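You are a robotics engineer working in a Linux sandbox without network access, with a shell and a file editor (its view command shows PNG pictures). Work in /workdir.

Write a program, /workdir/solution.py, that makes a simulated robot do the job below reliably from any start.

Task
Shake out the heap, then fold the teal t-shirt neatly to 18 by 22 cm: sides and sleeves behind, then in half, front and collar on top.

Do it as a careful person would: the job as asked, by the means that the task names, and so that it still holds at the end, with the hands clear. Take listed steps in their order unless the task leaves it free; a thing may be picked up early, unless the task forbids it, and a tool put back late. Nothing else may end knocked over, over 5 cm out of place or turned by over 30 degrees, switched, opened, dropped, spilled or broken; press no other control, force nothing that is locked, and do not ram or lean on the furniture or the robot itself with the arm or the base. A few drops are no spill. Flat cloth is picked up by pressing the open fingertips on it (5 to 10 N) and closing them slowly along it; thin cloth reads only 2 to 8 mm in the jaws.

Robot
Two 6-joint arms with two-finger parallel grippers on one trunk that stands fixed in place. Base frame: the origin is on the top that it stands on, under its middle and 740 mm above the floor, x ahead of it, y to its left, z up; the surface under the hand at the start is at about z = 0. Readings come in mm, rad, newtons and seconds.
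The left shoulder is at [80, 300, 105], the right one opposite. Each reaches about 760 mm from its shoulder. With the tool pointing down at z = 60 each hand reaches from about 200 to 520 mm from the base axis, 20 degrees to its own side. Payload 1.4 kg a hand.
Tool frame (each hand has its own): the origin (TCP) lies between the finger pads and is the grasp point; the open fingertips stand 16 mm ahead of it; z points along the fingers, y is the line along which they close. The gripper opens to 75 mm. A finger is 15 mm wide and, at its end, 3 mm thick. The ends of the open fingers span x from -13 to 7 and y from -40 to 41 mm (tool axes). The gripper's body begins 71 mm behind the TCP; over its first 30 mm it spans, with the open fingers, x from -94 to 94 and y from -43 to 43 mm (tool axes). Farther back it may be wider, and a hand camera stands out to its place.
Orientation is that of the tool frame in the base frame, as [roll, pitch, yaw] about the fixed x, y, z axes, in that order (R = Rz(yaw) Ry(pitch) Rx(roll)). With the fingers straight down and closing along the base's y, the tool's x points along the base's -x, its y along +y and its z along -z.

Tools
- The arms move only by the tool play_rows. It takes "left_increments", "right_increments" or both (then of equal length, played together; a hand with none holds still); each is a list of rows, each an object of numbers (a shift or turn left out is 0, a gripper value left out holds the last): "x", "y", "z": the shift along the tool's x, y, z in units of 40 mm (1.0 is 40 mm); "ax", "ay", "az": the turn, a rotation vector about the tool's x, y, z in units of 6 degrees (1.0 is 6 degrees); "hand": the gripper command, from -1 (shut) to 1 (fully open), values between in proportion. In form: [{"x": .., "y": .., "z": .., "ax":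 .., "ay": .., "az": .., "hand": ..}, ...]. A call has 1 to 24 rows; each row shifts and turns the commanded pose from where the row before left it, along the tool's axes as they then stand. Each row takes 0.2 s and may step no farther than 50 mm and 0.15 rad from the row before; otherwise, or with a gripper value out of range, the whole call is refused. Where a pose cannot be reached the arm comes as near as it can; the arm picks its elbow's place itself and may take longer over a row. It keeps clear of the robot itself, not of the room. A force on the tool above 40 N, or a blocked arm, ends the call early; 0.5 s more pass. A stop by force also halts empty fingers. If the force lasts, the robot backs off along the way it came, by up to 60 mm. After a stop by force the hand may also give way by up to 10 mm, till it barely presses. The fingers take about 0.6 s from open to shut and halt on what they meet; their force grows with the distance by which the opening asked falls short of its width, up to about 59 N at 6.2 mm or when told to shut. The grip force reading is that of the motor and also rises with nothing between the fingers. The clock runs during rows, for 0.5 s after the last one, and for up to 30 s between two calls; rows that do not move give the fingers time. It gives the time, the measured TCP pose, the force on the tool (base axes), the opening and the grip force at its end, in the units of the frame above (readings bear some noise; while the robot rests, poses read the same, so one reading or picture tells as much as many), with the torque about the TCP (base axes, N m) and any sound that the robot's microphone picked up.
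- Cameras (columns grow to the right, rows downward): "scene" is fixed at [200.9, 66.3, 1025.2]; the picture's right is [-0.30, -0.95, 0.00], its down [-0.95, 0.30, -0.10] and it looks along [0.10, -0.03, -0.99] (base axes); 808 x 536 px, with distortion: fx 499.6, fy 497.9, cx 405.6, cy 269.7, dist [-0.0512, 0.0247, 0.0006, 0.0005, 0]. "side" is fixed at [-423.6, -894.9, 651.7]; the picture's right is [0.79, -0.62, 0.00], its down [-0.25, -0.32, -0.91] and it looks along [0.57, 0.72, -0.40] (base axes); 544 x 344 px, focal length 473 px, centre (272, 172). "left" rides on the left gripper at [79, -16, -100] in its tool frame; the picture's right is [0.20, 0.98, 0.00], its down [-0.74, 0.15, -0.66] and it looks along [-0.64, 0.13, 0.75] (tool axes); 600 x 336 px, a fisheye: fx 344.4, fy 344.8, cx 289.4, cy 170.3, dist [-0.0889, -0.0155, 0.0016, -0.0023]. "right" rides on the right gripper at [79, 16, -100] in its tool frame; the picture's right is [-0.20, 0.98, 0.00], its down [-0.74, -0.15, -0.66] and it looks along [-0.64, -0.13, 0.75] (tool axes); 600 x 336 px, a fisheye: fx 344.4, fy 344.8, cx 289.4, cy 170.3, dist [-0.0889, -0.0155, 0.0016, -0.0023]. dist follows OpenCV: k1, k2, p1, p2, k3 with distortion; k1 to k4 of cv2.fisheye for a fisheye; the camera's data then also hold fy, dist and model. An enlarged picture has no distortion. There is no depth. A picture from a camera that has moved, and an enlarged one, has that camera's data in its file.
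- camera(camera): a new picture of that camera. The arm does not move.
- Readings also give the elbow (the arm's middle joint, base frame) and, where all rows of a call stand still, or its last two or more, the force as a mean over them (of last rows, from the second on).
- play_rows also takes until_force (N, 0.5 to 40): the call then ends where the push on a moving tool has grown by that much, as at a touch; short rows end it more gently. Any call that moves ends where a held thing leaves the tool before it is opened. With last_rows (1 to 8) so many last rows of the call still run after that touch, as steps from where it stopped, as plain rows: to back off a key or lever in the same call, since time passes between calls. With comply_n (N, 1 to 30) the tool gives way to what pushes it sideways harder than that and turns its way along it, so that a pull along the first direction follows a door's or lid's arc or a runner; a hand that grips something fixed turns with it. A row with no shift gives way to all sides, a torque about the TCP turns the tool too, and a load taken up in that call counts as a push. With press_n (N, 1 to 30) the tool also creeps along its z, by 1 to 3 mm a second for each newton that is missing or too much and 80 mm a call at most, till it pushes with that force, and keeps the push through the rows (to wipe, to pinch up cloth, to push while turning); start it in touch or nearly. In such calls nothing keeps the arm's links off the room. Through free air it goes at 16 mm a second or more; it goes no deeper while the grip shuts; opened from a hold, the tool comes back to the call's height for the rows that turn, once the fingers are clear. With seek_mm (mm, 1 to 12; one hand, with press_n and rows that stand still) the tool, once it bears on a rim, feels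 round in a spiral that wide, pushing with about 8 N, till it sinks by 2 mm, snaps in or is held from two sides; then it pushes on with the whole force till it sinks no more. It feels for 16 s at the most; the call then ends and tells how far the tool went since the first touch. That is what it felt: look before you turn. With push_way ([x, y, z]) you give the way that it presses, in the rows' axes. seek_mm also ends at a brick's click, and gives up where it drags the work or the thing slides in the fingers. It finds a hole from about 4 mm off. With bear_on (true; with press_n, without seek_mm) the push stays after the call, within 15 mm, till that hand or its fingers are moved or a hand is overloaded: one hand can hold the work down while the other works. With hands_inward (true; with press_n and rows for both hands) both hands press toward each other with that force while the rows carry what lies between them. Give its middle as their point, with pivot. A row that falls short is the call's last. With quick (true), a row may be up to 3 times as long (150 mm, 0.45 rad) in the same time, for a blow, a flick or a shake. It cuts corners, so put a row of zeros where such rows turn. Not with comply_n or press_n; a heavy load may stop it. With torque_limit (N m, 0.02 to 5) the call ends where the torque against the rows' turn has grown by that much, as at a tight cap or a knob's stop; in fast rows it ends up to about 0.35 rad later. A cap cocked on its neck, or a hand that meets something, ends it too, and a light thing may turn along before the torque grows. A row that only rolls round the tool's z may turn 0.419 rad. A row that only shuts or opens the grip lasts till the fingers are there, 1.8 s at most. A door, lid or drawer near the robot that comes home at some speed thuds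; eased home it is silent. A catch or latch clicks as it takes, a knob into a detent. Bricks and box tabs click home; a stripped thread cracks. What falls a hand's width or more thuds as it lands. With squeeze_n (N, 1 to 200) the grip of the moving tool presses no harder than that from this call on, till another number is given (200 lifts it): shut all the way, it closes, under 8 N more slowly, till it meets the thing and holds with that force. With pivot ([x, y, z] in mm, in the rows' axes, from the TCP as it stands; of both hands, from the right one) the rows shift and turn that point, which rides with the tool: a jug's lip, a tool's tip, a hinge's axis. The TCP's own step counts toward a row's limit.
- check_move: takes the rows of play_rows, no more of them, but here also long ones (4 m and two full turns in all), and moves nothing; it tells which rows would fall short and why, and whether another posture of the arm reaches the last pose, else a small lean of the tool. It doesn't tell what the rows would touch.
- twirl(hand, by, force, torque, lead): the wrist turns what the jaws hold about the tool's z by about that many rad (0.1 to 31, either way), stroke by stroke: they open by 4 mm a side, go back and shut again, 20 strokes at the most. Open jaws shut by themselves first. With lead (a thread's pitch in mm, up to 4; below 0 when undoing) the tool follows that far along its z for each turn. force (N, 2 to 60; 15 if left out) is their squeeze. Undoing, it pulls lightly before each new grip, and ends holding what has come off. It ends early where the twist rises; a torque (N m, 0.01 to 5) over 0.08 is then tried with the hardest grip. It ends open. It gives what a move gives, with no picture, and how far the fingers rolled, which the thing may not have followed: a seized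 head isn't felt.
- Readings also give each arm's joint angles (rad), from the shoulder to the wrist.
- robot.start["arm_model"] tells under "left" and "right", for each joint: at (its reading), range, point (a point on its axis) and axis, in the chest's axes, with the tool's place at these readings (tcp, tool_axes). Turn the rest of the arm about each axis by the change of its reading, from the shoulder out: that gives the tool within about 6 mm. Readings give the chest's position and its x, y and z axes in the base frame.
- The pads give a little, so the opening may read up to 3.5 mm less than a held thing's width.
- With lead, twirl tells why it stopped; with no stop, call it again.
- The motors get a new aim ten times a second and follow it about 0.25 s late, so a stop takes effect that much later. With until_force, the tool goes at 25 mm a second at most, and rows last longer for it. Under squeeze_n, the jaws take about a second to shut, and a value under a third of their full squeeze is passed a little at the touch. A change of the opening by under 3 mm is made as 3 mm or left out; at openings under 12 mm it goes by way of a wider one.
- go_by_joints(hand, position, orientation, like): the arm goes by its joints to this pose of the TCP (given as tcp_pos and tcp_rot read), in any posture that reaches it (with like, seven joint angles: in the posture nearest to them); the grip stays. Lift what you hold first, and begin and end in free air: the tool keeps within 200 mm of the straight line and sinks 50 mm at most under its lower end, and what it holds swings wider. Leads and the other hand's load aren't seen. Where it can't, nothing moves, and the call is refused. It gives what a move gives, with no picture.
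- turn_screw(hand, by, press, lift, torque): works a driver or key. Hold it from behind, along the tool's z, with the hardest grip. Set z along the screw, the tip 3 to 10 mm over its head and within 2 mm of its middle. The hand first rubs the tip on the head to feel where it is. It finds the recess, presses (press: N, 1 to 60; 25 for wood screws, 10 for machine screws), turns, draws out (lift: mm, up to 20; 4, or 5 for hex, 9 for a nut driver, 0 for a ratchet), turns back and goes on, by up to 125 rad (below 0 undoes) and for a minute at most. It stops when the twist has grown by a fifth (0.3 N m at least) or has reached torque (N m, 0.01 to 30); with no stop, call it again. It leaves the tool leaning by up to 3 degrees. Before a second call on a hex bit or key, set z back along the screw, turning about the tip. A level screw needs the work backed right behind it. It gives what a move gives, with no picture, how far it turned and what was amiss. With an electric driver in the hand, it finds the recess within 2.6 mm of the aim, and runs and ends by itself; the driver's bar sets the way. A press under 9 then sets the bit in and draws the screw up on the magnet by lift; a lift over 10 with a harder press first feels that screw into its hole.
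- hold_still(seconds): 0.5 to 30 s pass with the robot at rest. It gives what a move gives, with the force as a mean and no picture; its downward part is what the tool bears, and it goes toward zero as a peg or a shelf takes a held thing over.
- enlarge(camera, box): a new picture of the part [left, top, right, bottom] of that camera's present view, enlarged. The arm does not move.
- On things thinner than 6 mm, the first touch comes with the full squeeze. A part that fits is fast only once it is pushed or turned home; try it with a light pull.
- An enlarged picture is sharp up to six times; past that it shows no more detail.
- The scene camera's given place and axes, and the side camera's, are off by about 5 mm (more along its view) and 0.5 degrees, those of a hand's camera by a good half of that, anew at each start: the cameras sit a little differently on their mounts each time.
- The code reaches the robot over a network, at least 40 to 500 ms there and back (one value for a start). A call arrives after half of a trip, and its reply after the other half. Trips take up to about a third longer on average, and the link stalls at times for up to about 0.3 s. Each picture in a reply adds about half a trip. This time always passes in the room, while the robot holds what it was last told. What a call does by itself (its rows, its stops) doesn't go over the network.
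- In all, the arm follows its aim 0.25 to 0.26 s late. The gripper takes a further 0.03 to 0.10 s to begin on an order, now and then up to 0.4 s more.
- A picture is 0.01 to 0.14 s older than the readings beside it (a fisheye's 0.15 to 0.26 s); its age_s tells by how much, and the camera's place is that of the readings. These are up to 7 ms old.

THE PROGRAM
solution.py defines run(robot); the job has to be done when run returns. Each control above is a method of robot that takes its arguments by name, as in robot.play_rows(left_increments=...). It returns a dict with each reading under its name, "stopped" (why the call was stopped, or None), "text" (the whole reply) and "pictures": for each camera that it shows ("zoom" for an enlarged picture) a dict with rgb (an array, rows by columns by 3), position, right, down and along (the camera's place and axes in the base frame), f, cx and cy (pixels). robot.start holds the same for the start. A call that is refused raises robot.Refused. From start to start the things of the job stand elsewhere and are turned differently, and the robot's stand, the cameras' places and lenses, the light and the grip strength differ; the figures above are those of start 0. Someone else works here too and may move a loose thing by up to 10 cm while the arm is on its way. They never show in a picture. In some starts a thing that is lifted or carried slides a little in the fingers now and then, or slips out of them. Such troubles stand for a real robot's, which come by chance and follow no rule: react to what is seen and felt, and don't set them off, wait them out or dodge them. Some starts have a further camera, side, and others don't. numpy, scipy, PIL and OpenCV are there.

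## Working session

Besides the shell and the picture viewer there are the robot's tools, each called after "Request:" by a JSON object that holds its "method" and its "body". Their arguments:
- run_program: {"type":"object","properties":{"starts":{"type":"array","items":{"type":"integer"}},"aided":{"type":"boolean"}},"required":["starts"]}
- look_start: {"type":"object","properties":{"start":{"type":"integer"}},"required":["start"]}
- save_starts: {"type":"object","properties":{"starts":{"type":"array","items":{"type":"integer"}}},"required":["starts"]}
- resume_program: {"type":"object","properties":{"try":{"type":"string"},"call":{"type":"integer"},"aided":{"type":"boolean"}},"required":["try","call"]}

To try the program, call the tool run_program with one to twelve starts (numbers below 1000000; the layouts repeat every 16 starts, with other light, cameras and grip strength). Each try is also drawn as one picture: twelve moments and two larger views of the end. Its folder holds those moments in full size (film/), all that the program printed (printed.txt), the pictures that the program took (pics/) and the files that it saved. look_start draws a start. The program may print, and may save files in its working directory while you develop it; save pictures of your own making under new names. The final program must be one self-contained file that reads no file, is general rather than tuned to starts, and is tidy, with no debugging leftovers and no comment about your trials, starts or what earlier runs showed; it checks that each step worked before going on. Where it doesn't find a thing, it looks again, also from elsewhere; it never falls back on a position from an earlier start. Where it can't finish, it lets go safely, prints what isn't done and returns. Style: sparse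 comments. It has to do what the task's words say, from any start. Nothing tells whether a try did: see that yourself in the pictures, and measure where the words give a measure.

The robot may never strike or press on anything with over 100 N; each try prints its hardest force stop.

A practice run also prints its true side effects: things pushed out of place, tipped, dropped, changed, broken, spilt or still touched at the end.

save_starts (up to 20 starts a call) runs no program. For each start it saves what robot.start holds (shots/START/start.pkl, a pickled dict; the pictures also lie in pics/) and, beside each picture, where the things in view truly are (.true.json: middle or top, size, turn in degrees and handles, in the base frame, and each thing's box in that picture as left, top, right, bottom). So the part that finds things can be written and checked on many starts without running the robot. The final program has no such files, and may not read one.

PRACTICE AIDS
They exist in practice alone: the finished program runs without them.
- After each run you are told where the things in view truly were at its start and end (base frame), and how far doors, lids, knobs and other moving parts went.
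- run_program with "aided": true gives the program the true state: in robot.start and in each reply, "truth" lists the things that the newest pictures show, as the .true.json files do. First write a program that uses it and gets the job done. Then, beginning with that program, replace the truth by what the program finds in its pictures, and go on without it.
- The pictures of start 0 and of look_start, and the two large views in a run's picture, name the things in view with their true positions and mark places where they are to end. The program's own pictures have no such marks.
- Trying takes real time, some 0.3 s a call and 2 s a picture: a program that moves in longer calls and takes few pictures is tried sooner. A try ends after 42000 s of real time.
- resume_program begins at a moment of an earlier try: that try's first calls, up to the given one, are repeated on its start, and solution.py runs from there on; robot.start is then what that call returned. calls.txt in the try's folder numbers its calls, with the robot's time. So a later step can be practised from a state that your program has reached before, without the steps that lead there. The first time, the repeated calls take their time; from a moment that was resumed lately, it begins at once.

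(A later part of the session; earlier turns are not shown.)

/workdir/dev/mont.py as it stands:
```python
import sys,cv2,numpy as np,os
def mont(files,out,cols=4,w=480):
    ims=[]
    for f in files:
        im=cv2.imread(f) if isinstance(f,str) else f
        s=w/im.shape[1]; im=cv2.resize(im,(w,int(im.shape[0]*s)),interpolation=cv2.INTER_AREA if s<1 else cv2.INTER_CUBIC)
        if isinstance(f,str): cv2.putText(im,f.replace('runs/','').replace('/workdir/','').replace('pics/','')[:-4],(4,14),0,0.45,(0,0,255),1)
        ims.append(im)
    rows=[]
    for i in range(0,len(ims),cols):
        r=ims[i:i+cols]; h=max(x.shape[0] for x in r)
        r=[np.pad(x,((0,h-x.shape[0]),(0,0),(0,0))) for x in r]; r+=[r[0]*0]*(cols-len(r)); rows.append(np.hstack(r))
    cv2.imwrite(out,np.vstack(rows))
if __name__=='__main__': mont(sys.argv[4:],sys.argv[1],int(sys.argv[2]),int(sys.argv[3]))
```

View /tmp/a.png

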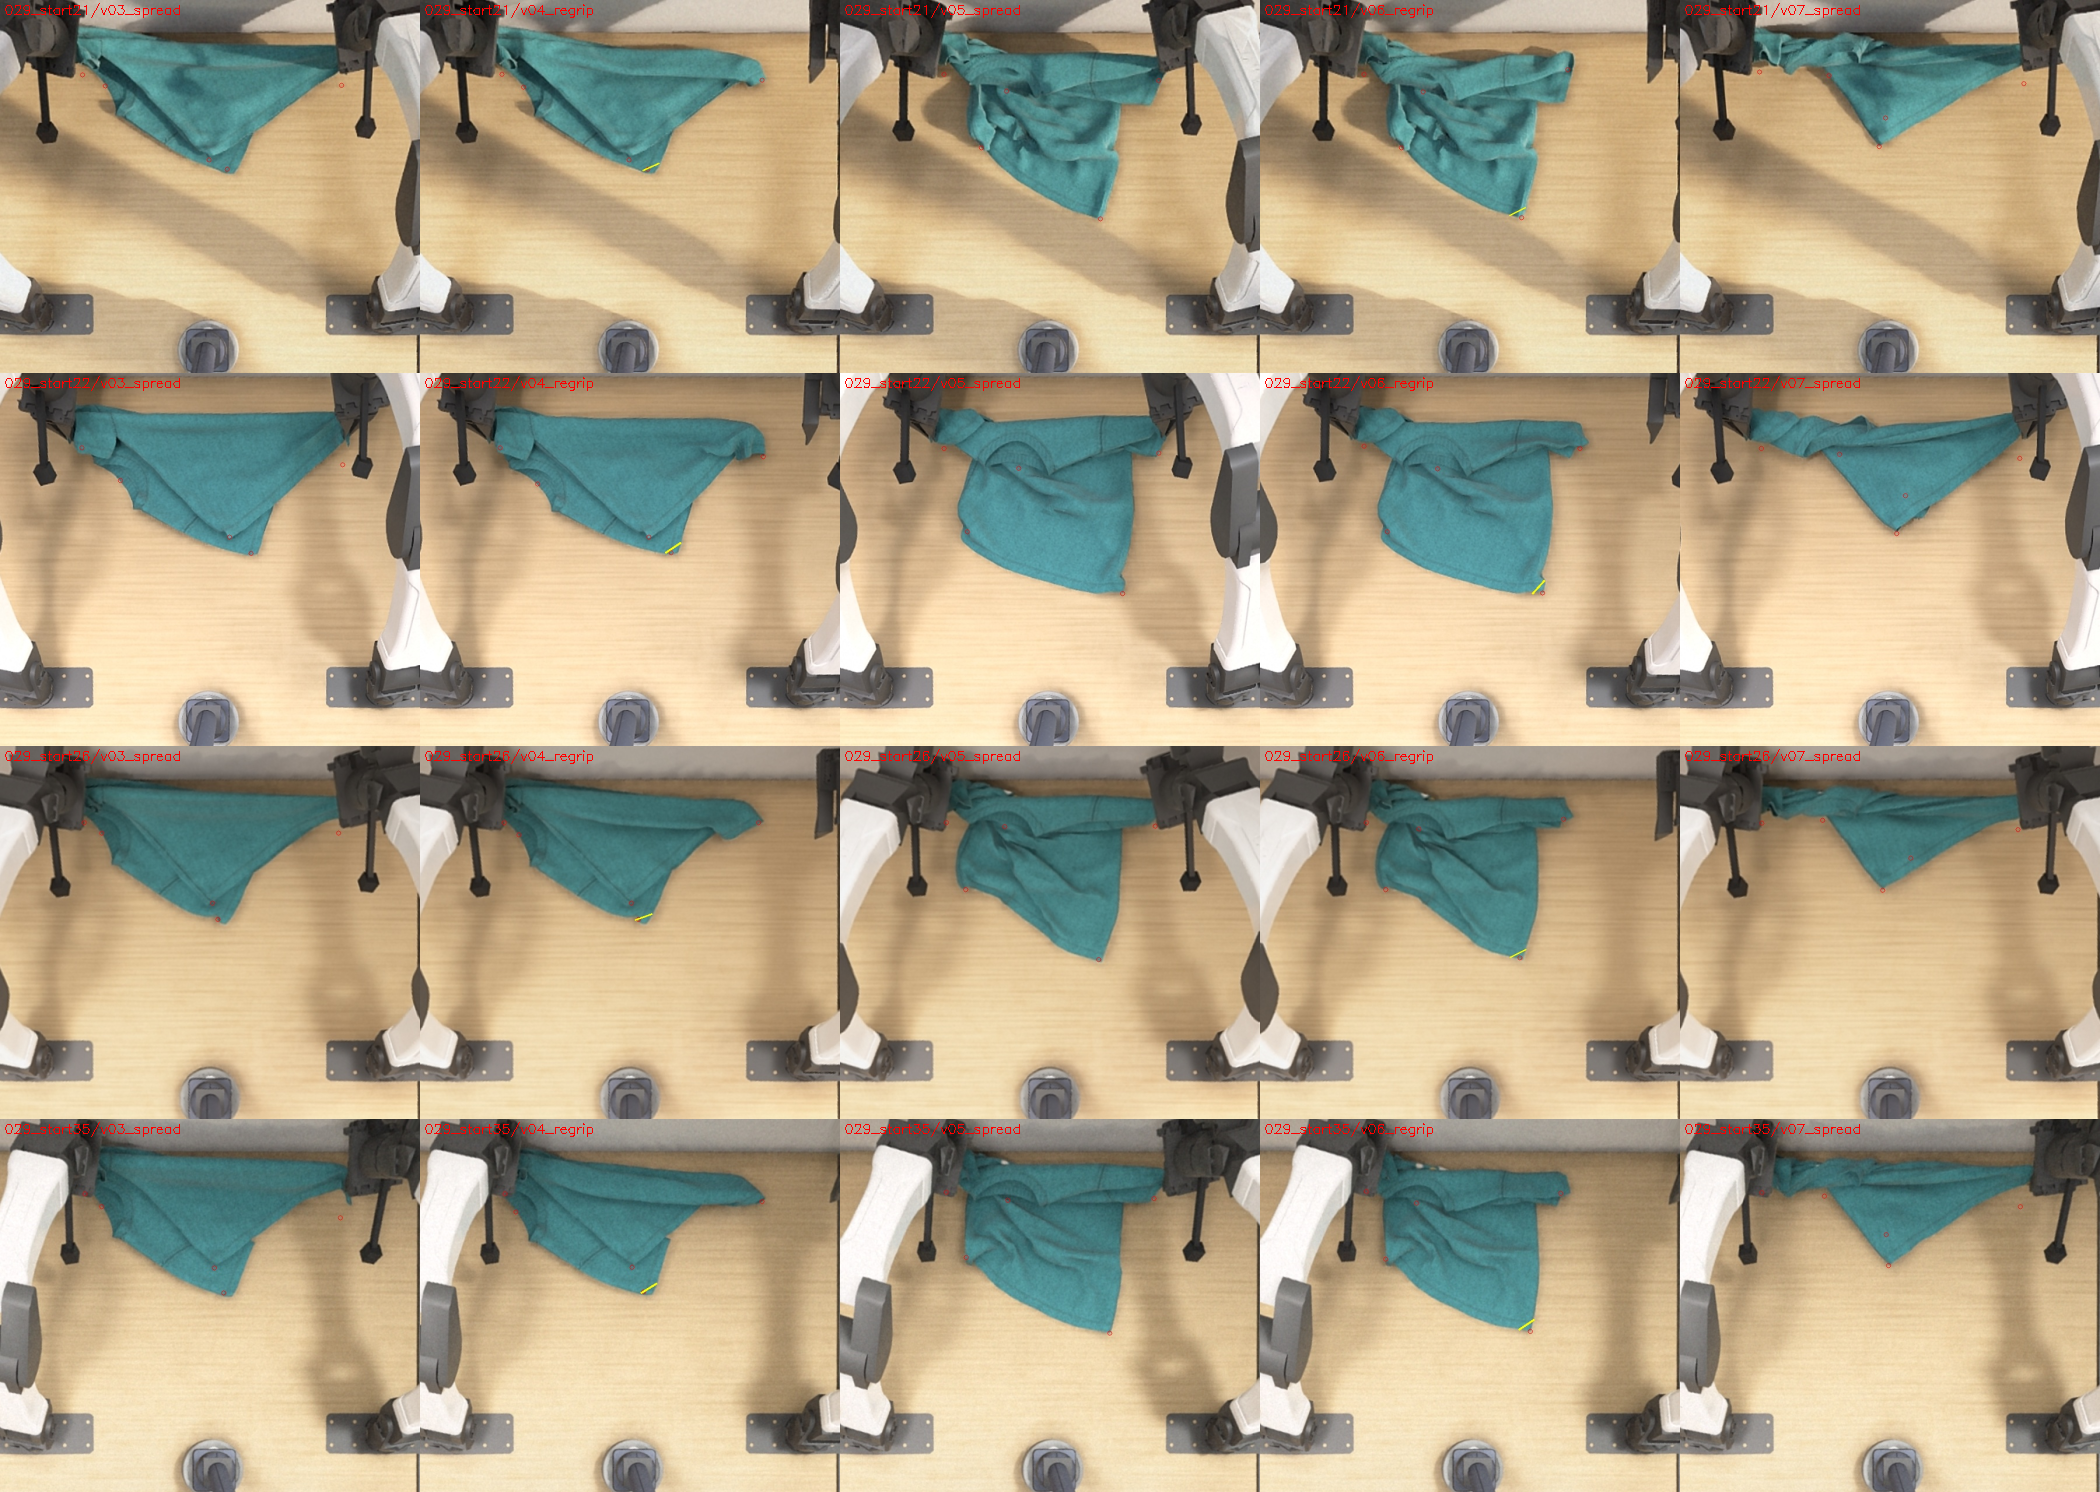

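View /tmp/b.png

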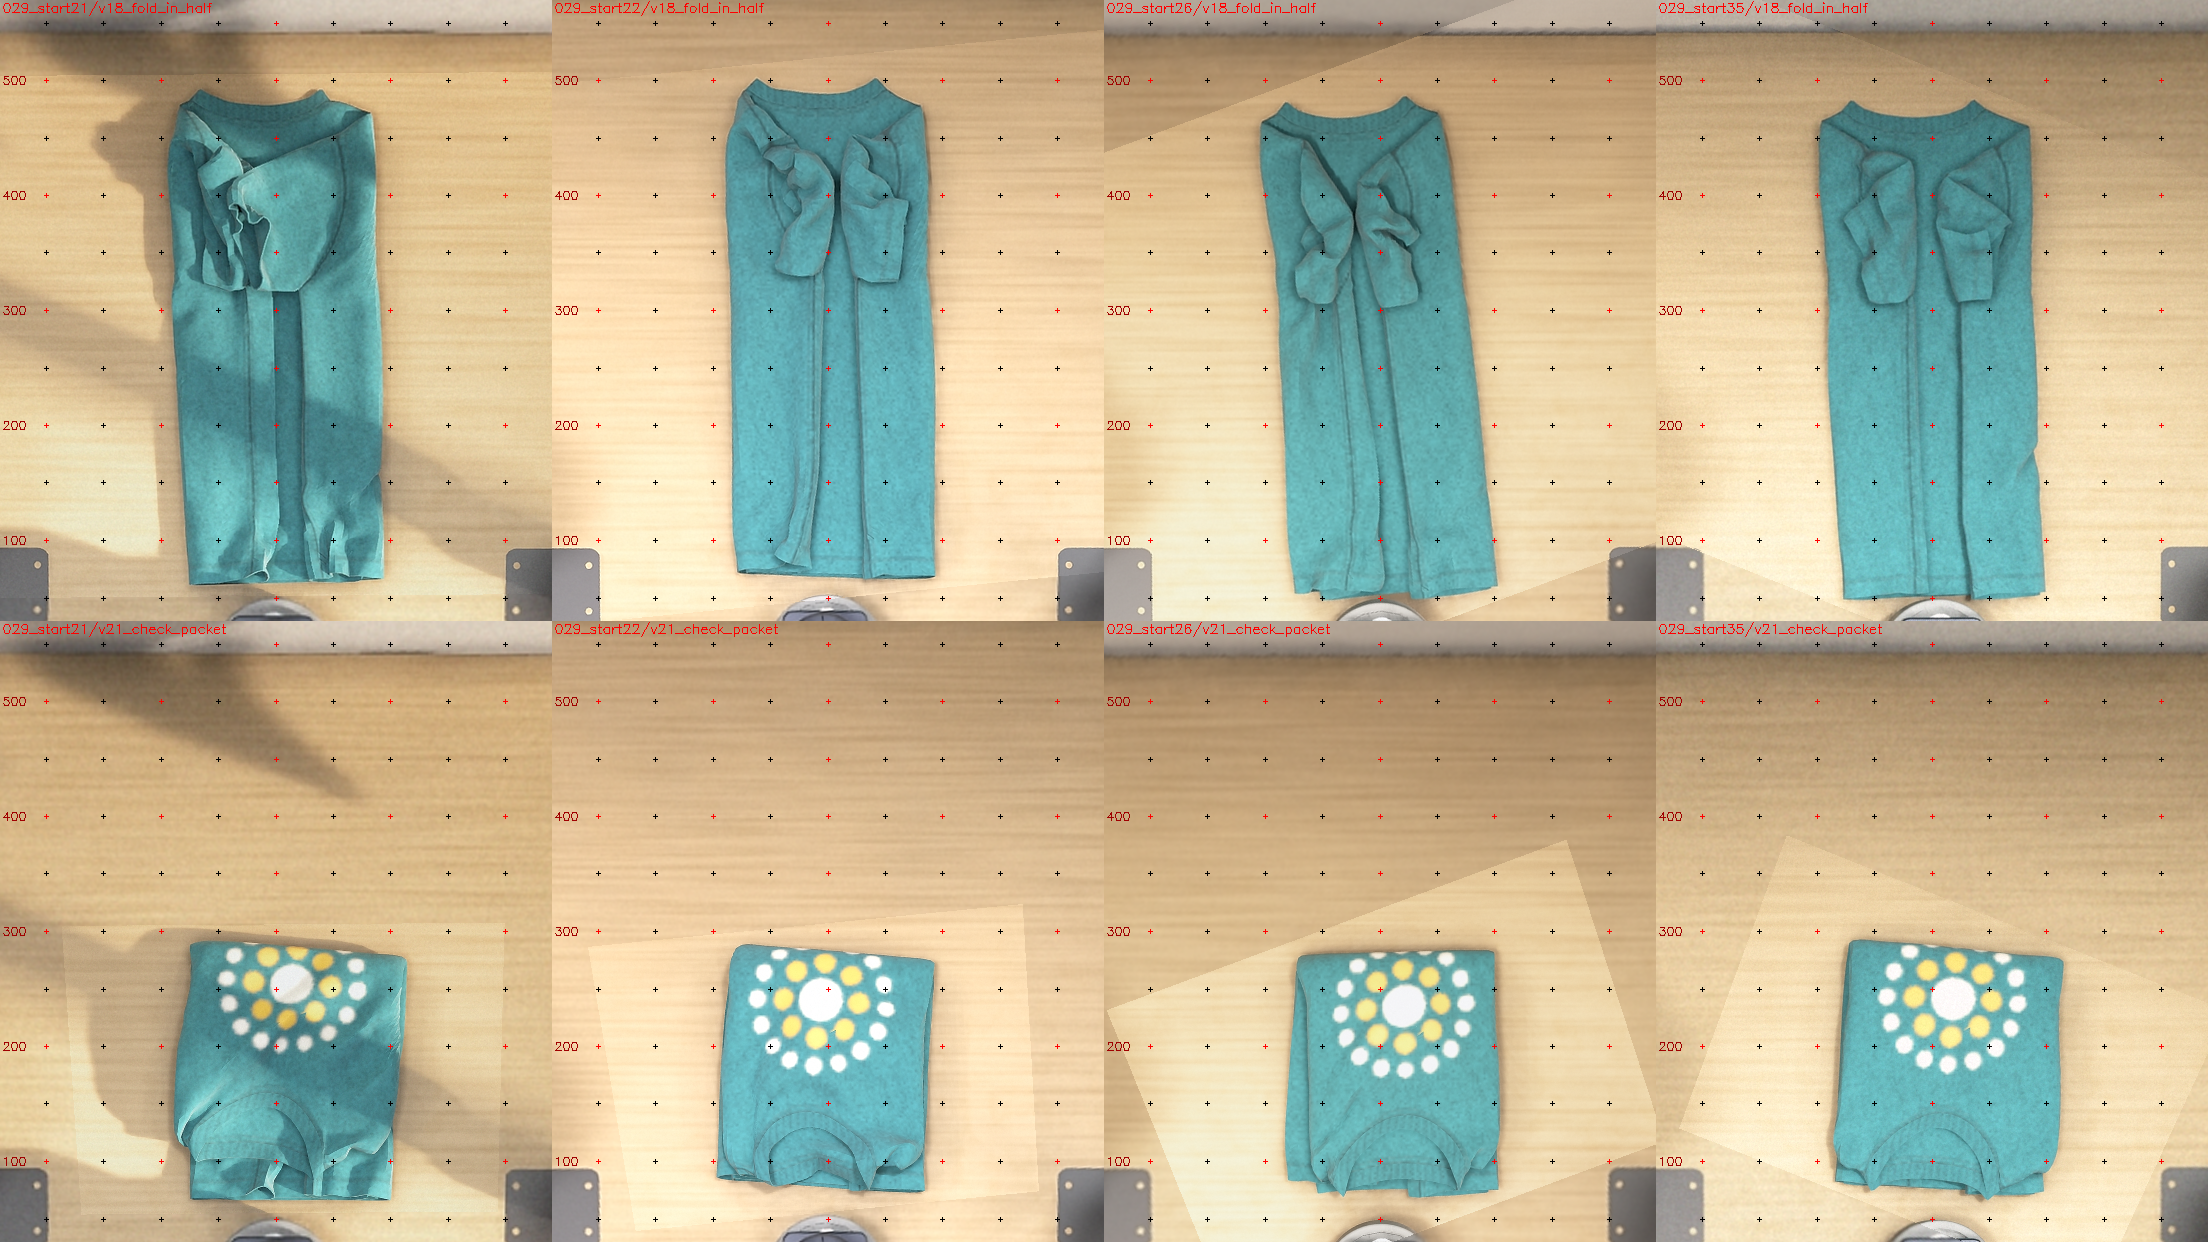

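```bash
cd /workdir; sed -n '/v07_/,$p' runs/029_start28/log.txt | cut -c1-260 | awk 'NR<50 || /^#(9[0-9]|1[0-9][0-9]) /|| /row/ && NR>190' | head -110; python3 dev/mont.py /tmp/a.png 4 500 $(ls runs/029_start28/v{07,08,09,10,11,16,17,18}*.jpg)
```

```text
#30    v07_look area 101626 print 0 open 0.69 top 30.0 [[242, -167, 2], [193, 150, 12], [463, 232, 1], [459, -201, 4], [420, 44, 8]]
    pinch left [213.65 135.66] closing 50 fingers [ 0. -0. -1.]
    pinch right [ 250.74 -143.25] closing 140 fingers [ 0.  0. -1.]
#31 [72.1|1523] grasp l [208 139  85] e[-6  4  0] F[-2  1 -1] o39.7 f0 t-1 | r [ 246 -144   84] e[-5 -1 -1] F[-1 -1 -1] o40.0 f0 t0
#32    v08_look area 64904 print 0 open 0.69 top 30.0 [[242, -167, 2], [193, 150, 12], [463, 232, 1], [459, -201, 4], [420, 44, 8]]
#33 [74.4|1540] grasp l [214 133   3] e[-1 -4 10] F[ 1 -1  9] o39.7 f0 t-1 | r [ 253 -141    3] e[ 0  4 10] F[0 2 8] o40.0 f0 t0
#34 [80.5|1695] grasp l [213 132   2] e[-2 -5  9] F[-1 -2  7] o2.9 f11 t-1 | r [ 250 -140    2] e[-2  5  9] F[1 2 8] o3.4 f13 t1
#35 [85.0|1820] lay_by_hem l [327 141 489] e[-3 -2 -1] F[-1  1 -4] o2.8 f10 t-0 | r [ 331 -142  492] e[1 1 2] F[ 0  0 -4] o3.4 f12 t0
#37 [91.8|1991] lay_by_hem l [ 99 134   5] e[ 1 -9  7] F[0 0 7] o2.6 f10 t-0 | r [  98 -136    6] e[0 7 8] F[ 0  0 10] o3.2 f12 t0
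#38    v09_look area 110723 print 0 open 0.89 top 32.0 [[99, -168, 1], [100, 161, 6], [414, 192, 1], [375, -138, 1], [498, 1, 2]]
#39 [98.0|2141] turn_about l [ 431 -109   20] e[ 1  4 10] F[-2  3  1] o2.6 f9 t-0 | r [167 -30  17] e[2 7 7] F[-1  1  2] o3.2 f12 t0
#40 [101.7|2200] let_go l [289 408 162] e[-1 -2 -3] F[ 1  0 -1] o75.0 f0 t1 | r [ 290 -413  165] e[ 0 -3  0] F[-3  2 -2] o74.5 f0 t-0
#41    v10_turn_about area 54175 print 1689 open 0.41 top 46.0 [[178, -63, 2], [418, -111, 20], [434, -28, 1], [157, 146, 26], [287, 62, 2]]
    pinch left [198.37 -48.28] closing -62 fingers [-0. -0. -1.]
    pinch right [428.98 -89.8 ] closing -152 fingers [-0.  0. -1.]
    ? arms apart (-1, 'row', 12, 'balls', 5, 7)
   ! ['left hand out of reach, approached as far as the arm can: row 13 (row 13: the arm would meet the other arm; short by 17.0 mm and 0.07 rad)', 'right hand out of reach, approached as far as the arm can: row 13 (row 13: the arm would meet the other arm; sh
#42 [105.9|2211] grasp l [204 -35  90] e[0 0 0] F[-2  4 -2] o40.0 f0 t1 | r [ 426 -100   91] e[ -3 -10   6] F[-4 -3 -3] o39.5 f0 t-1
    ? arms apart (11, 'row', 0, 'balls', 5, 11)
#44 [108.2|2232] grasp l [198 -46  10] e[ 0  2 17] F[ 0 -1 10] o39.8 f0 t1 | r [424 -89   5] e[-1 -6 12] F[1 1 1] o39.5 f0 t-1
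#45 [114.3|2427] grasp l [203 -51  10] e[ 4 -3 17] F[-1  0  8] o5.0 f51 t3 | r [425 -91   3] e[ 0 -8 17] F[1 1 6] o3.8 f18 t-1
    ? arms apart (-20, 'row', 5, 'balls', 5, 8)
   ! ['the right forearm leant on something, up to 26 N']
#46 [119.8|2600] lay_by_hem l [326 104 490] e[ -4 -15   0] F[-1 -1 -3] o4.8 f51 t0 | r [ 320 -117  494] e[-10   2   4] F[ 1  1 -2] o3.8 f18 t1
    ? arms apart (-15, 'row', 23, 'balls', 5, 5)
   ! ['left hand out of reach, approached as far as the arm can: row 22 (row 22: the arm would meet the other arm; short by 13.0 mm and 0.0 rad)', 'the right forearm leant on something, up to 4 N']
#47 [125.1|2765] lay_by_hem l [151 106  40] e[0 0 0] F[ 2 -2  1] o4.7 f51 t-2 | r [134 -95  36] e[ 0 24  6] F[0 1 0] o3.8 f17 t3
setback: a move ended early: left hand out of reach, approached as far as the arm can: row 22
    ? arms apart (-14, 'row', 1, 'balls', 5, 5)
   ! ['right hand out of reach, approached as far as the arm can: row 1 (row 1: the arm would meet the other arm; short by 39.0 mm and 0.035 rad)']
#48 [126.3|2803] spread l [188 105  81] e[-2 -1 -5] F[-2 -1 -2] o4.7 f51 t-0 | r [153 -98  55] e[0 0 0] F[-2  0  0] o3.8 f18 t2
setback: a move ended early: right hand out of reach, approached as far as the arm can: row 1
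    ? arms apart (-39, 'row', 1, 'balls', 5, 5)
   ! ['right hand out of reach, approached as far as the arm can: row 1 (row 1: the arm would meet the other arm; short by 24.0 mm and 0.035 rad)']
#49 [127.4|2831] spread l [208 104 102] e[-2 -2 -6] F[-2  0 -2] o4.7 f51 t-0 | r [176 -99  76] e[0 0 0] F[-2  0 -1] o3.8 f18 t1
setback: a move ended early: right hand out of reach, approached as far as the arm can: row 1
    ? arms apart (-38, 'row', 1, 'balls', 5, 5)
   ! ['right hand out of reach, approached as far as the arm can: row 1 (row 1: the arm would meet the other arm; short by 34.0 mm and 0.052 rad)']
#50 [128.5|2862] spread l [215 103 113] e[-5 -3 -6] F[-2  0 -2] o4.7 f51 t0 | r [179 -98  78] e[0 0 0] F[-2  0 -1] o3.8 f18 t1
setback: a move ended early: right hand out of reach, approached as far as the arm can: row 1
    ? arms apart (-40, 'row', 1, 'balls', 5, 5)
   ! ['right hand out of reach, approached as far as the arm can: row 1 (row 1: the arm would meet the other arm; short by 27.0 mm and 0.035 rad)']
#51 [129.6|2895] spread l [220 103 118] e[-5 -3 -6] F[-2  0 -1] o4.7 f51 t0 | r [184 -98  84] e[0 0 0] F[-2 -1 -1] o3.8 f18 t1
setback: a move ended early: right hand out of reach, approached as far as the arm can: row 1
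    ? arms apart (-39, 'row', 0, 'balls', 5, 5)
   ! ['right hand out of reach, approached as far as the arm can: row 1 (row 1: the arm would meet the other arm; short by 61.0 mm and 0.087 rad)']
#52 [130.7|2928] spread l [225 104 123] e[-5 -2 -7] F[-3  0 -2] o4.7 f51 t0 | r [188 -98  88] e[0 0 0] F[-1  0 -2] o3.8 f18 t1
setback: a move ended early: right hand out of reach, approached as far as the arm can: row 1
    ? arms apart (-40, 'row', 0, 'balls', 5, 5)
#90    v12_take_tail area 50409 print 841 open 0.36 top 126.0 [[289, -116, 19], [274, 32, 10], [309, 322, 101], [300, -14, 1], [289, 237, 2]]
#91 [186.6|4244] grasp r [ 287 -110   82] e[ -8 -17  -3] F[-4 -3 -1] o39.8 f0 t1
#92 [188.2|4282] grasp r [ 288 -102    0] e[ -1 -17   7] F[ 1  2 11] o39.8 f0 t-0
#93 [194.3|4413] grasp r [ 288 -103    0] e[ -2 -17   8] F[2 2 8] o3.2 f20 t-0
#94 [197.5|4487] spread l [242 199 469] e[ -3 -16  -1] F[1 1 1] o2.6 f51 t3 | r [ 248 -205  470] e[ 3 10  0] F[ 1 -1 -4] o3.0 f19 t-2
#95 [202.5|4593] spread l [466 203  63] e[-4 11  3] F[-4  2 -3] o2.6 f51 t4 | r [ 465 -203   57] e[ -5 -11  -3] F[-5 -1 -1] o2.9 f18 t-2
#96    v13_spread area 77475 print 4410 open 0.53 top 76.0 [[461, -206, 69], [457, -85, 8], [495, 196, 57], [243, -95, 5], [316, 156, 2]]
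#97 [205.7|4670] regrip r [ 399 -307  171] e[-1 -7  1] F[-1  0 -2] o59.8 f0 t-3
#98    v14_regrip area 80401 print 4408 open 0.55 top 76.0 [[474, -243, 2], [457, -84, 6], [495, 196, 57], [243, -95, 5], [316, 156, 2]]
#99 [208.0|4723] grasp r [ 251 -109   86] e[ -4 -15   1] F[-1 -1 -1] o29.8 f0 t-2
#100 [209.8|4761] grasp r [ 246 -106    1] e[ -4 -18   8] F[ 2  1 11] o29.6 f0 t-2
#101 [211.2|4796] grasp r [ 244 -105    0] e[ -6 -16   7] F[1 1 6] o0.0 f40 t-1
#102 [213.2|4835] grasp r [ 250 -101    3] e[ -3 -15  10] F[2 2 8] o29.9 f0 t-6
#103 [214.6|4865] grasp r [ 249 -101    1] e[ -4 -16   8] F[1 2 6] o1.4 f51 t-6
#104 [217.3|4922] spread l [241 184 461] e[ -4 -13  -9] F[ 0  2 -4] o2.6 f51 t4 | r [ 247 -187  467] e[ 2 10 -3] F[ 0 -1 -4] o1.3 f51 t-2
#105 [222.6|5024] spread l [469 188  64] e[-1 12  4] F[-6  2 -2] o2.6 f51 t4 | r [ 465 -189   57] e[ -5 -13  -3] F[-3  0 -1] o1.3 f51 t-2
#106    v15_spread area 93265 print 0 open 0.62 top 78.0 [[219, -141, 2], [197, 174, 3], [497, 181, 58], [474, -191, 50], [350, 41, 14]]
#107 [226.6|5073] let_go l [295 423 178] e[ 5 13 13] F[2 0 1] o74.6 f0 t4 | r [ 291 -419  176] e[ 1 -9 11] F[-1  0  0] o74.8 f0 t-3
#108    v16_take_hold area 92958 print 0 open 0.63 top 48.0 [[219, -141, 2], [197, 174, 3], [499, 202, 1], [457, -196, 2], [349, 42, 12]]
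#109 [229.6|5084] grasp l [203 171  84] e[-2 13 -1] F[-1  1  1] o39.7 f0 t3 | r [ 225 -138   84] e[ -7 -19  -1] F[-2 -2 -1] o39.8 f0 t-1
#111 [231.9|5101] grasp l [199 170   3] e[-1 18 10] F[ 1  1 12] o39.6 f0 t3 | r [ 221 -129    4] e[ -4 -17  11] F[ 1  1 12] o39.7 f0 t-1
#112 [233.6|5134] grasp l [195 168   2] e[-5 16  9] F[ 0 -1  9] o2.2 f51 t2 | r [ 216 -127    3] e[ -9 -15  10] F[ 1  2 10] o1.9 f51 t-0
#113 [238.5|5223] lay_by_hem l [327 141 486] e[ -3 -13  -4] F[ 0  1 -4] o2.0 f51 t3 | r [ 331 -144  487] e[ 1 10 -3] F[-1  0 -4] o1.8 f51 t-2
    ? arms apart (0, 'row', 23, 'balls', 5, 5)
#115 [245.4|5345] lay_by_hem l [ 95 160   4] e[-3  6  6] F[ 1 -2 11] o1.9 f51 t4 | r [  93 -157    5] e[-5 -3  7] F[0 1 6] o1.7 f51 t-3
#116    v17_lay_by_hem area 107625 print 0 open 0.9 top 34.0 [[97, -170, 1], [97, 148, 1], [346, 221, 8], [387, -145, 5], [497, 35, 2]]
    ? arms apart (0, 'row', 0, 'balls', 5, 5)
   ! ["left hand out of reach, approached as far as the arm can: row 1 (row 1: the arm can't take that pose from this posture; short by 0.0 mm and 0.07 rad)"]
#117 [247.8|5390] lay_by_hem l [ 96 161   6] e[0 0 0] F[ 1 -1  4] o37.8 f0 t4 | r [  96 -165    6] e[ -2 -10   8] F[1 2 6] o37.7 f0 t-5
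setback: a move ended early: left hand out of reach, approached as far as the arm can: row 1
    ? arms apart (-1, 'row', 1, 'balls', 5, 5)
#118 [250.9|5422] let_go l [286 420 155] e[ -4  10 -10] F[-2 -2 -3] o74.8 f0 t1 | r [ 287 -419  176] e[-3 -9 11] F[-2  1 -2] o74.6 f0 t-3
#119    v18_take_hold area 137369 print 0 open 0.92 top 34.0 [[72, -161, 3], [75, 128, 2], [338, 220, 9], [376, -148, 5], [487, 30, 2]]
#120 [254.1|5430] grasp l [315 224  75] e[ -7  15 -10] F[-3  1 -2] o49.8 f0 t-1
#122 [256.5|5445] grasp l [318 210  -1] e[ 0 12  6] F[ 0 -2 12] o49.4 f0 t-0
#123 [262.6|5536] grasp l [319 209  -2] e[ 1 11  8] F[ 2 -1 13] o4.3 f7 t-0
              {"rows": 1}, holding=[side])
```

View /tmp/a.png

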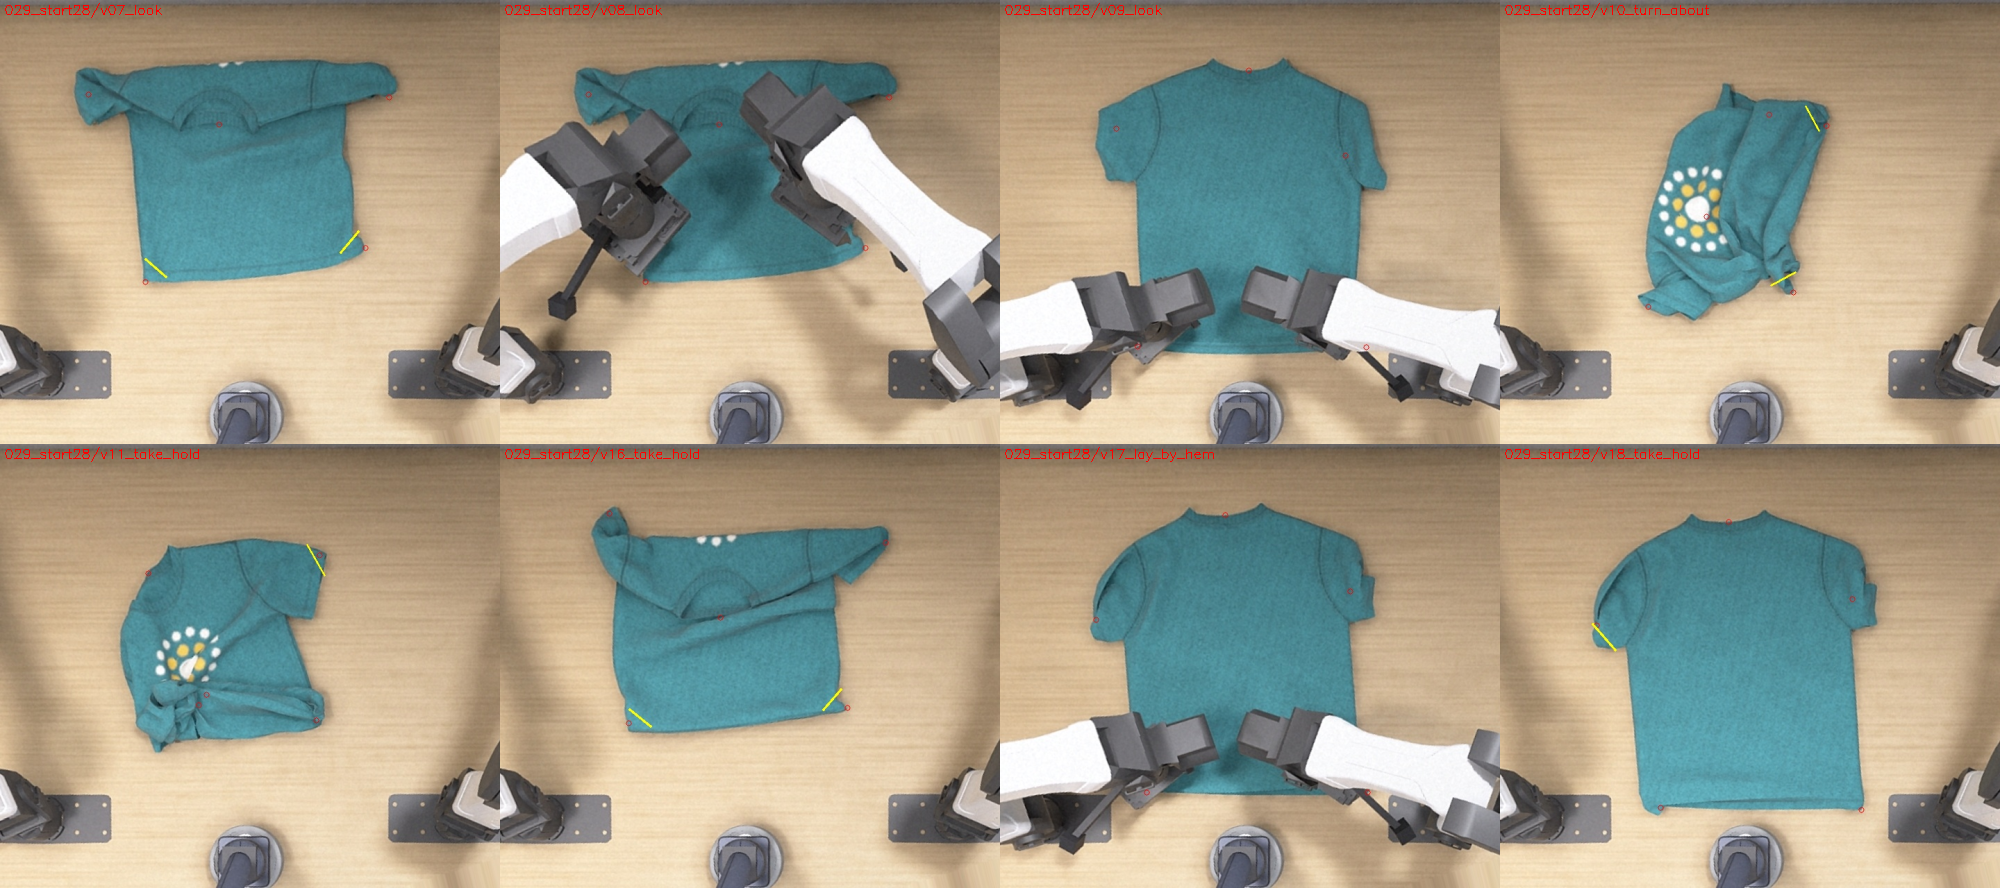

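```bash
cd /workdir; python3 dev/top.py /tmp/a.png 4 runs/029_start34/v{06,08,10,22}*.pkl runs/029_start50/v{06,08,10,11}*.pkl; sed -n '/v08_/,/v11_/p' runs/029_start34/log.txt | cut -c1-250; grep -B3 -A6 "stopped in row" runs/029_start34/log.txt | cut -c1-330;  sed -n '/v08_/,/v12_/p' runs/029_start50/log.txt | cut -c1-280; grep flat runs/029_start34/log.txt
```

```text
#43    v08_lay_by_hem area 107724 print 4 open 0.78 top 16.0 [[86, -167, 2], [74, 140, 9], [408, 176, -29], [404, -155, -33], [414, 21, -88]]
flat? [78.  -3.5] [1.   0.04] 428.0 155.12385586891224 0.6567089338766863 182.49894523030997
#45    v09_fold_side area 107705 print 0 open 0.78 top 16.0 [[86, -167, 2], [74, 140, 9], [408, 176, -29], [404, -155, -33], [414, 21, -88]]
frame [78.   -3.45] [1.   0.04] 428.0
   edge {'left': np.float64(178.44515630149684), 'right': np.float64(156.29164863864185)} line {'left': 87.0, 'right': 87.0}
    pinch left [364.16 182.65] closing 51 fingers [ 0.16 -0.14 -0.98]
    pinch right [116.49 146.66] closing 94 fingers [-0.28 -0.06 -0.96]
#48 [96.2|2207] grasp l [361 187  59] e[-3  4 -1] F[-2  2  0] o35.9 f0 t-1 | r [123 153  55] e[ 6  6 -5] F[-3 -7 -2] o35.7 f0 t4
#50 [97.8|2224] grasp l [367 180   5] e[ 4  0 12] F[1 1 9] o35.9 f0 t-0 | r [114 152   8] e[ 3  5 15] F[1 2 5] o35.7 f0 t-1
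#51 [99.7|2273] grasp l [365 176   3] e[ 1 -5 10] F[-1  0  8] o1.5 f54 t-1 | r [111 154   6] e[ 0  6 17] F[1 2 5] o1.7 f59 t-0
#52 [102.3|2337] fold_side l [365  59  27] e[-4  1  2] F[-2  3  0] o1.5 f54 t5 | r [121  45  27] e[ 5  4 -1] F[1 3 0] o1.7 f59 t43
#53 [105.9|2398] fold_side l [289 409 162] e[-1 -1 -3] F[-2 -1 -2] o75.0 f0 t0 | r [ 293 -409  165] e[3 1 0] F[-2  2 -2] o74.9 f0 t0
#54    v10_fold_side area 82933 print 0 open 0.6 top 51.0 [[90, -175, 2], [85, 50, 25], [401, 123, 23], [401, -155, -38], [419, 32, -82]]
frame [69.96 -9.59] [1.   0.07] 428.0
   crease left [ 73.  74.  74.  75.  76.  76.  77.  78.  80.  81.  81.  95. 107. 115. 109.]
setback: the left side is not folded straight
#56 [108.2|2406] let_go l [289 410 162] e[-1  0 -3] F[-1 -1 -2] o75.0 f0 t0 | r [ 293 -409  165] e[3 1 0] F[-2  0 -1] o74.9 f0 t0
#57    v11_take_hold area 82920 print 0 open 0.6 top 51.0 [[90, -175, 2], [85, 50, 25], [401, 123, 23], [401, -155, -38], [419, 32, -82]]
#91 [183.7|4290] grasp r [185  23   3] e[-1  6 10] F[0 2 5] o2.1 f21 t-0
#92 [185.6|4339] let_go l [289 410 163] e[-1  0 -2] F[-4 -2 -3] o75.0 f0 t0
#93 [190.1|4433] take_tail r [261 199 544] e[ 1 -1  4] F[ 0  0 -1] o1.9 f21 t-1
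   ! ['stopped in row 12 (right hand): the held thing left the tool; the commanded pose is now the measured one']
#94 [193.1|4498] take_tail r [ 280 -257  136] e[0 0 0] F[0 0 1] o0.0 f0 t1
setback: a move ended early: stopped in row 12 (right hand): the held thing left the tool; the commanded pose is now the measured one
#95 [195.2|4514] let_go l [289 410 163] e[-1  0 -2] F[0 1 0] o75.0 f0 t0 | r [ 289 -410  166] e[-1  0  1] F[-2  2 -2] o74.9 f0 t0
#96    v17_take_hold area 41508 print 0 open 0.31 top 58.0 [[354, 240, 2], [316, 112, 10], [302, -216, 1], [257, 121, 1], [303, 28, 18]]
    pinch left [ 288.8  -186.16] closing -23 fingers [-0.18 -0.43 -0.88]
#97 [199.1|4528] grasp l [ 291 -186   82] e[ 2  0 -3] F[-4  6 -1] o50.0 f0 t2
#99 [200.9|4554] grasp l [ 287 -189   17] e[ 0 -2 24] F[ 1 -1  9] o50.2 f1 t1
#100 [202.6|4603] grasp l [ 285 -194   18] e[-2 -7 25] F[1 0 7] o4.6 f59 t1
#43    v08_lay_by_hem area 106252 print 0 open 0.77 top 18.0 [[84, -163, 2], [66, 148, 8], [408, 180, -17], [406, -167, -41], [414, 24, -87]]
flat? [77.93 -8.48] [1.   0.06] 428.0 153.9112281302736 1.3421713602021725 177.99723289841668
#45    v09_fold_side area 106249 print 0 open 0.77 top 18.0 [[84, -163, 2], [66, 148, 8], [408, 180, -17], [406, -167, -41], [414, 24, -87]]
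frame [77.77 -8.68] [1.   0.06] 428.0
   edge {'left': np.float64(176.14744659729865), 'right': np.float64(155.57614885239755)} line {'left': 87.0, 'right': 87.0}
    pinch left [363.87 180.49] closing 53 fingers [ 0.17 -0.14 -0.98]
    pinch right [113.57 141.39] closing 95 fingers [-0.29 -0.1  -0.95]
#48 [104.8|2437] grasp l [359 184  60] e[-5  4  0] F[-3  2 -1] o35.9 f0 t-1 | r [118 151  60] e[ 5 10  0] F[-2 -7 -3] o35.9 f0 t5
#50 [107.0|2457] grasp l [366 179   4] e[ 3  0 11] F[-1  1  8] o35.9 f0 t-0 | r [114 154   8] e[ 4 13 15] F[-1 -4  4] o35.9 f0 t-0
#51 [109.5|2526] grasp l [364 175   5] e[ 0 -4 12] F[0 1 8] o2.1 f53 t-2 | r [112 155   6] e[ 2 13 17] F[ 0 -6  3] o1.7 f59 t-0
#52 [112.3|2606] fold_side l [364  63  27] e[-7  3  2] F[-2  2  0] o2.1 f51 t5 | r [122  43  28] e[6 4 0] F[2 2 0] o1.7 f59 t43
#53 [116.1|2670] fold_side l [290 410 165] e[0 0 0] F[-2 -2 -3] o75.0 f0 t0 | r [ 290 -409  166] e[0 1 1] F[-2  2 -3] o74.5 f0 t0
#54    v10_fold_side area 83267 print 0 open 0.6 top 31.0 [[88, -170, 2], [92, 71, 23], [416, 85, 16], [405, -164, -43], [416, 29, -84]]
frame [ 75.77 -12.65] [1.   0.07] 428.0
   crease left [ 88.  90.  84.  89.  89.  90.  90.  89.  89.  89.  88.  84.  92. 102.  71.]
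   edge {'right': np.float64(183.12610810096663), 'left': np.float64(155.37418712111244)} line {'right': np.float64(85.0233134713264), 'left': np.float64(84.72222310555144)}
    pinch right [ 387.12 -168.63] closing 135 fingers [ 0.15  0.16 -0.98]
    pinch left [ 131.33 -156.37] closing 93 fingers [-0.29  0.03 -0.96]
#57 [120.8|2684] grasp l [ 134 -155   61] e[3 2 1] F[-2  6 -2] o35.9 f0 t-2 | r [ 384 -172   60] e[-3 -3  0] F[-3 -2 -1] o35.7 f0 t0
    ? arms apart (14, 'row', 0, 'balls', 6, 9)
#59 [123.2|2708] grasp l [ 130 -158   12] e[ 2 -2 19] F[-1  2  7] o35.9 f0 t1 | r [ 391 -167    7] e[ 4  0 14] F[ 2  0 10] o35.5 f0 t-0
#60 [124.8|2746] grasp l [ 129 -157   13] e[ 1  0 20] F[0 2 4] o2.7 f59 t1 | r [ 399 -171    7] e[12 -4 14] F[ 2 -1  8] o0.0 f46 t-2
    ? arms apart (11, 'row', 0, 'balls', 5, 4)
   ! ['right hand out of reach, approached as far as the arm can: row 1 (row 1: the arm would meet the other arm; short by 4.0 mm and 0.0 rad)']
#61 [125.9|2775] grasp r [ 384 -171   19] e[0 0 0] F[ 0  0 -2] o0.0 f46 t1
setback: a move ended early: right hand out of reach, approached as far as the arm can: row 1
    ? arms apart (14, 'row', 0, 'balls', 5, 4)
#62 [130.3|2843] let_go l [291 407 166] e[ 1 -3  1] F[-2 -1 -3] o75.0 f0 t-0 | r [ 292 -407  167] e[2 3 2] F[0 0 0] o74.5 f0 t2
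#63    v11_fold_side area 82573 print 0 open 0.6 top 31.0 [[92, -169, 2], [91, 52, 14], [415, 83, 15], [404, -165, -45], [412, 25, -83]]
frame [ 74.75 -15.57] [1.   0.04] 428.0
   crease left [ 82.  78.  82.  87.  90.  92.  93.  94.  95.  95.  94.  94. 105. 115.  77.]
setback: the left side is not folded straight
#65 [133.5|2854] let_go l [290 407 165] e[ 0 -3  0] F[-1 -1 -2] o75.0 f0 t-0 | r [ 291 -409  167] e[1 1 2] F[ 0  0 -1] o74.5 f0 t2
#66    v12_take_hold area 82577 print 0 open 0.6 top 31.0 [[92, -169, 2], [91, 52, 14], [415, 83, 15], [404, -165, -45], [412, 25, -83]]
flat? [78.  -3.5] [1.   0.04] 428.0 155.12385586891224 0.6567089338766863 182.49894523030997
flat? [82.44 -0.49] [1.   0.07] 428.0 153.9900865389015 38.80209756856213 138.4678158130507
```

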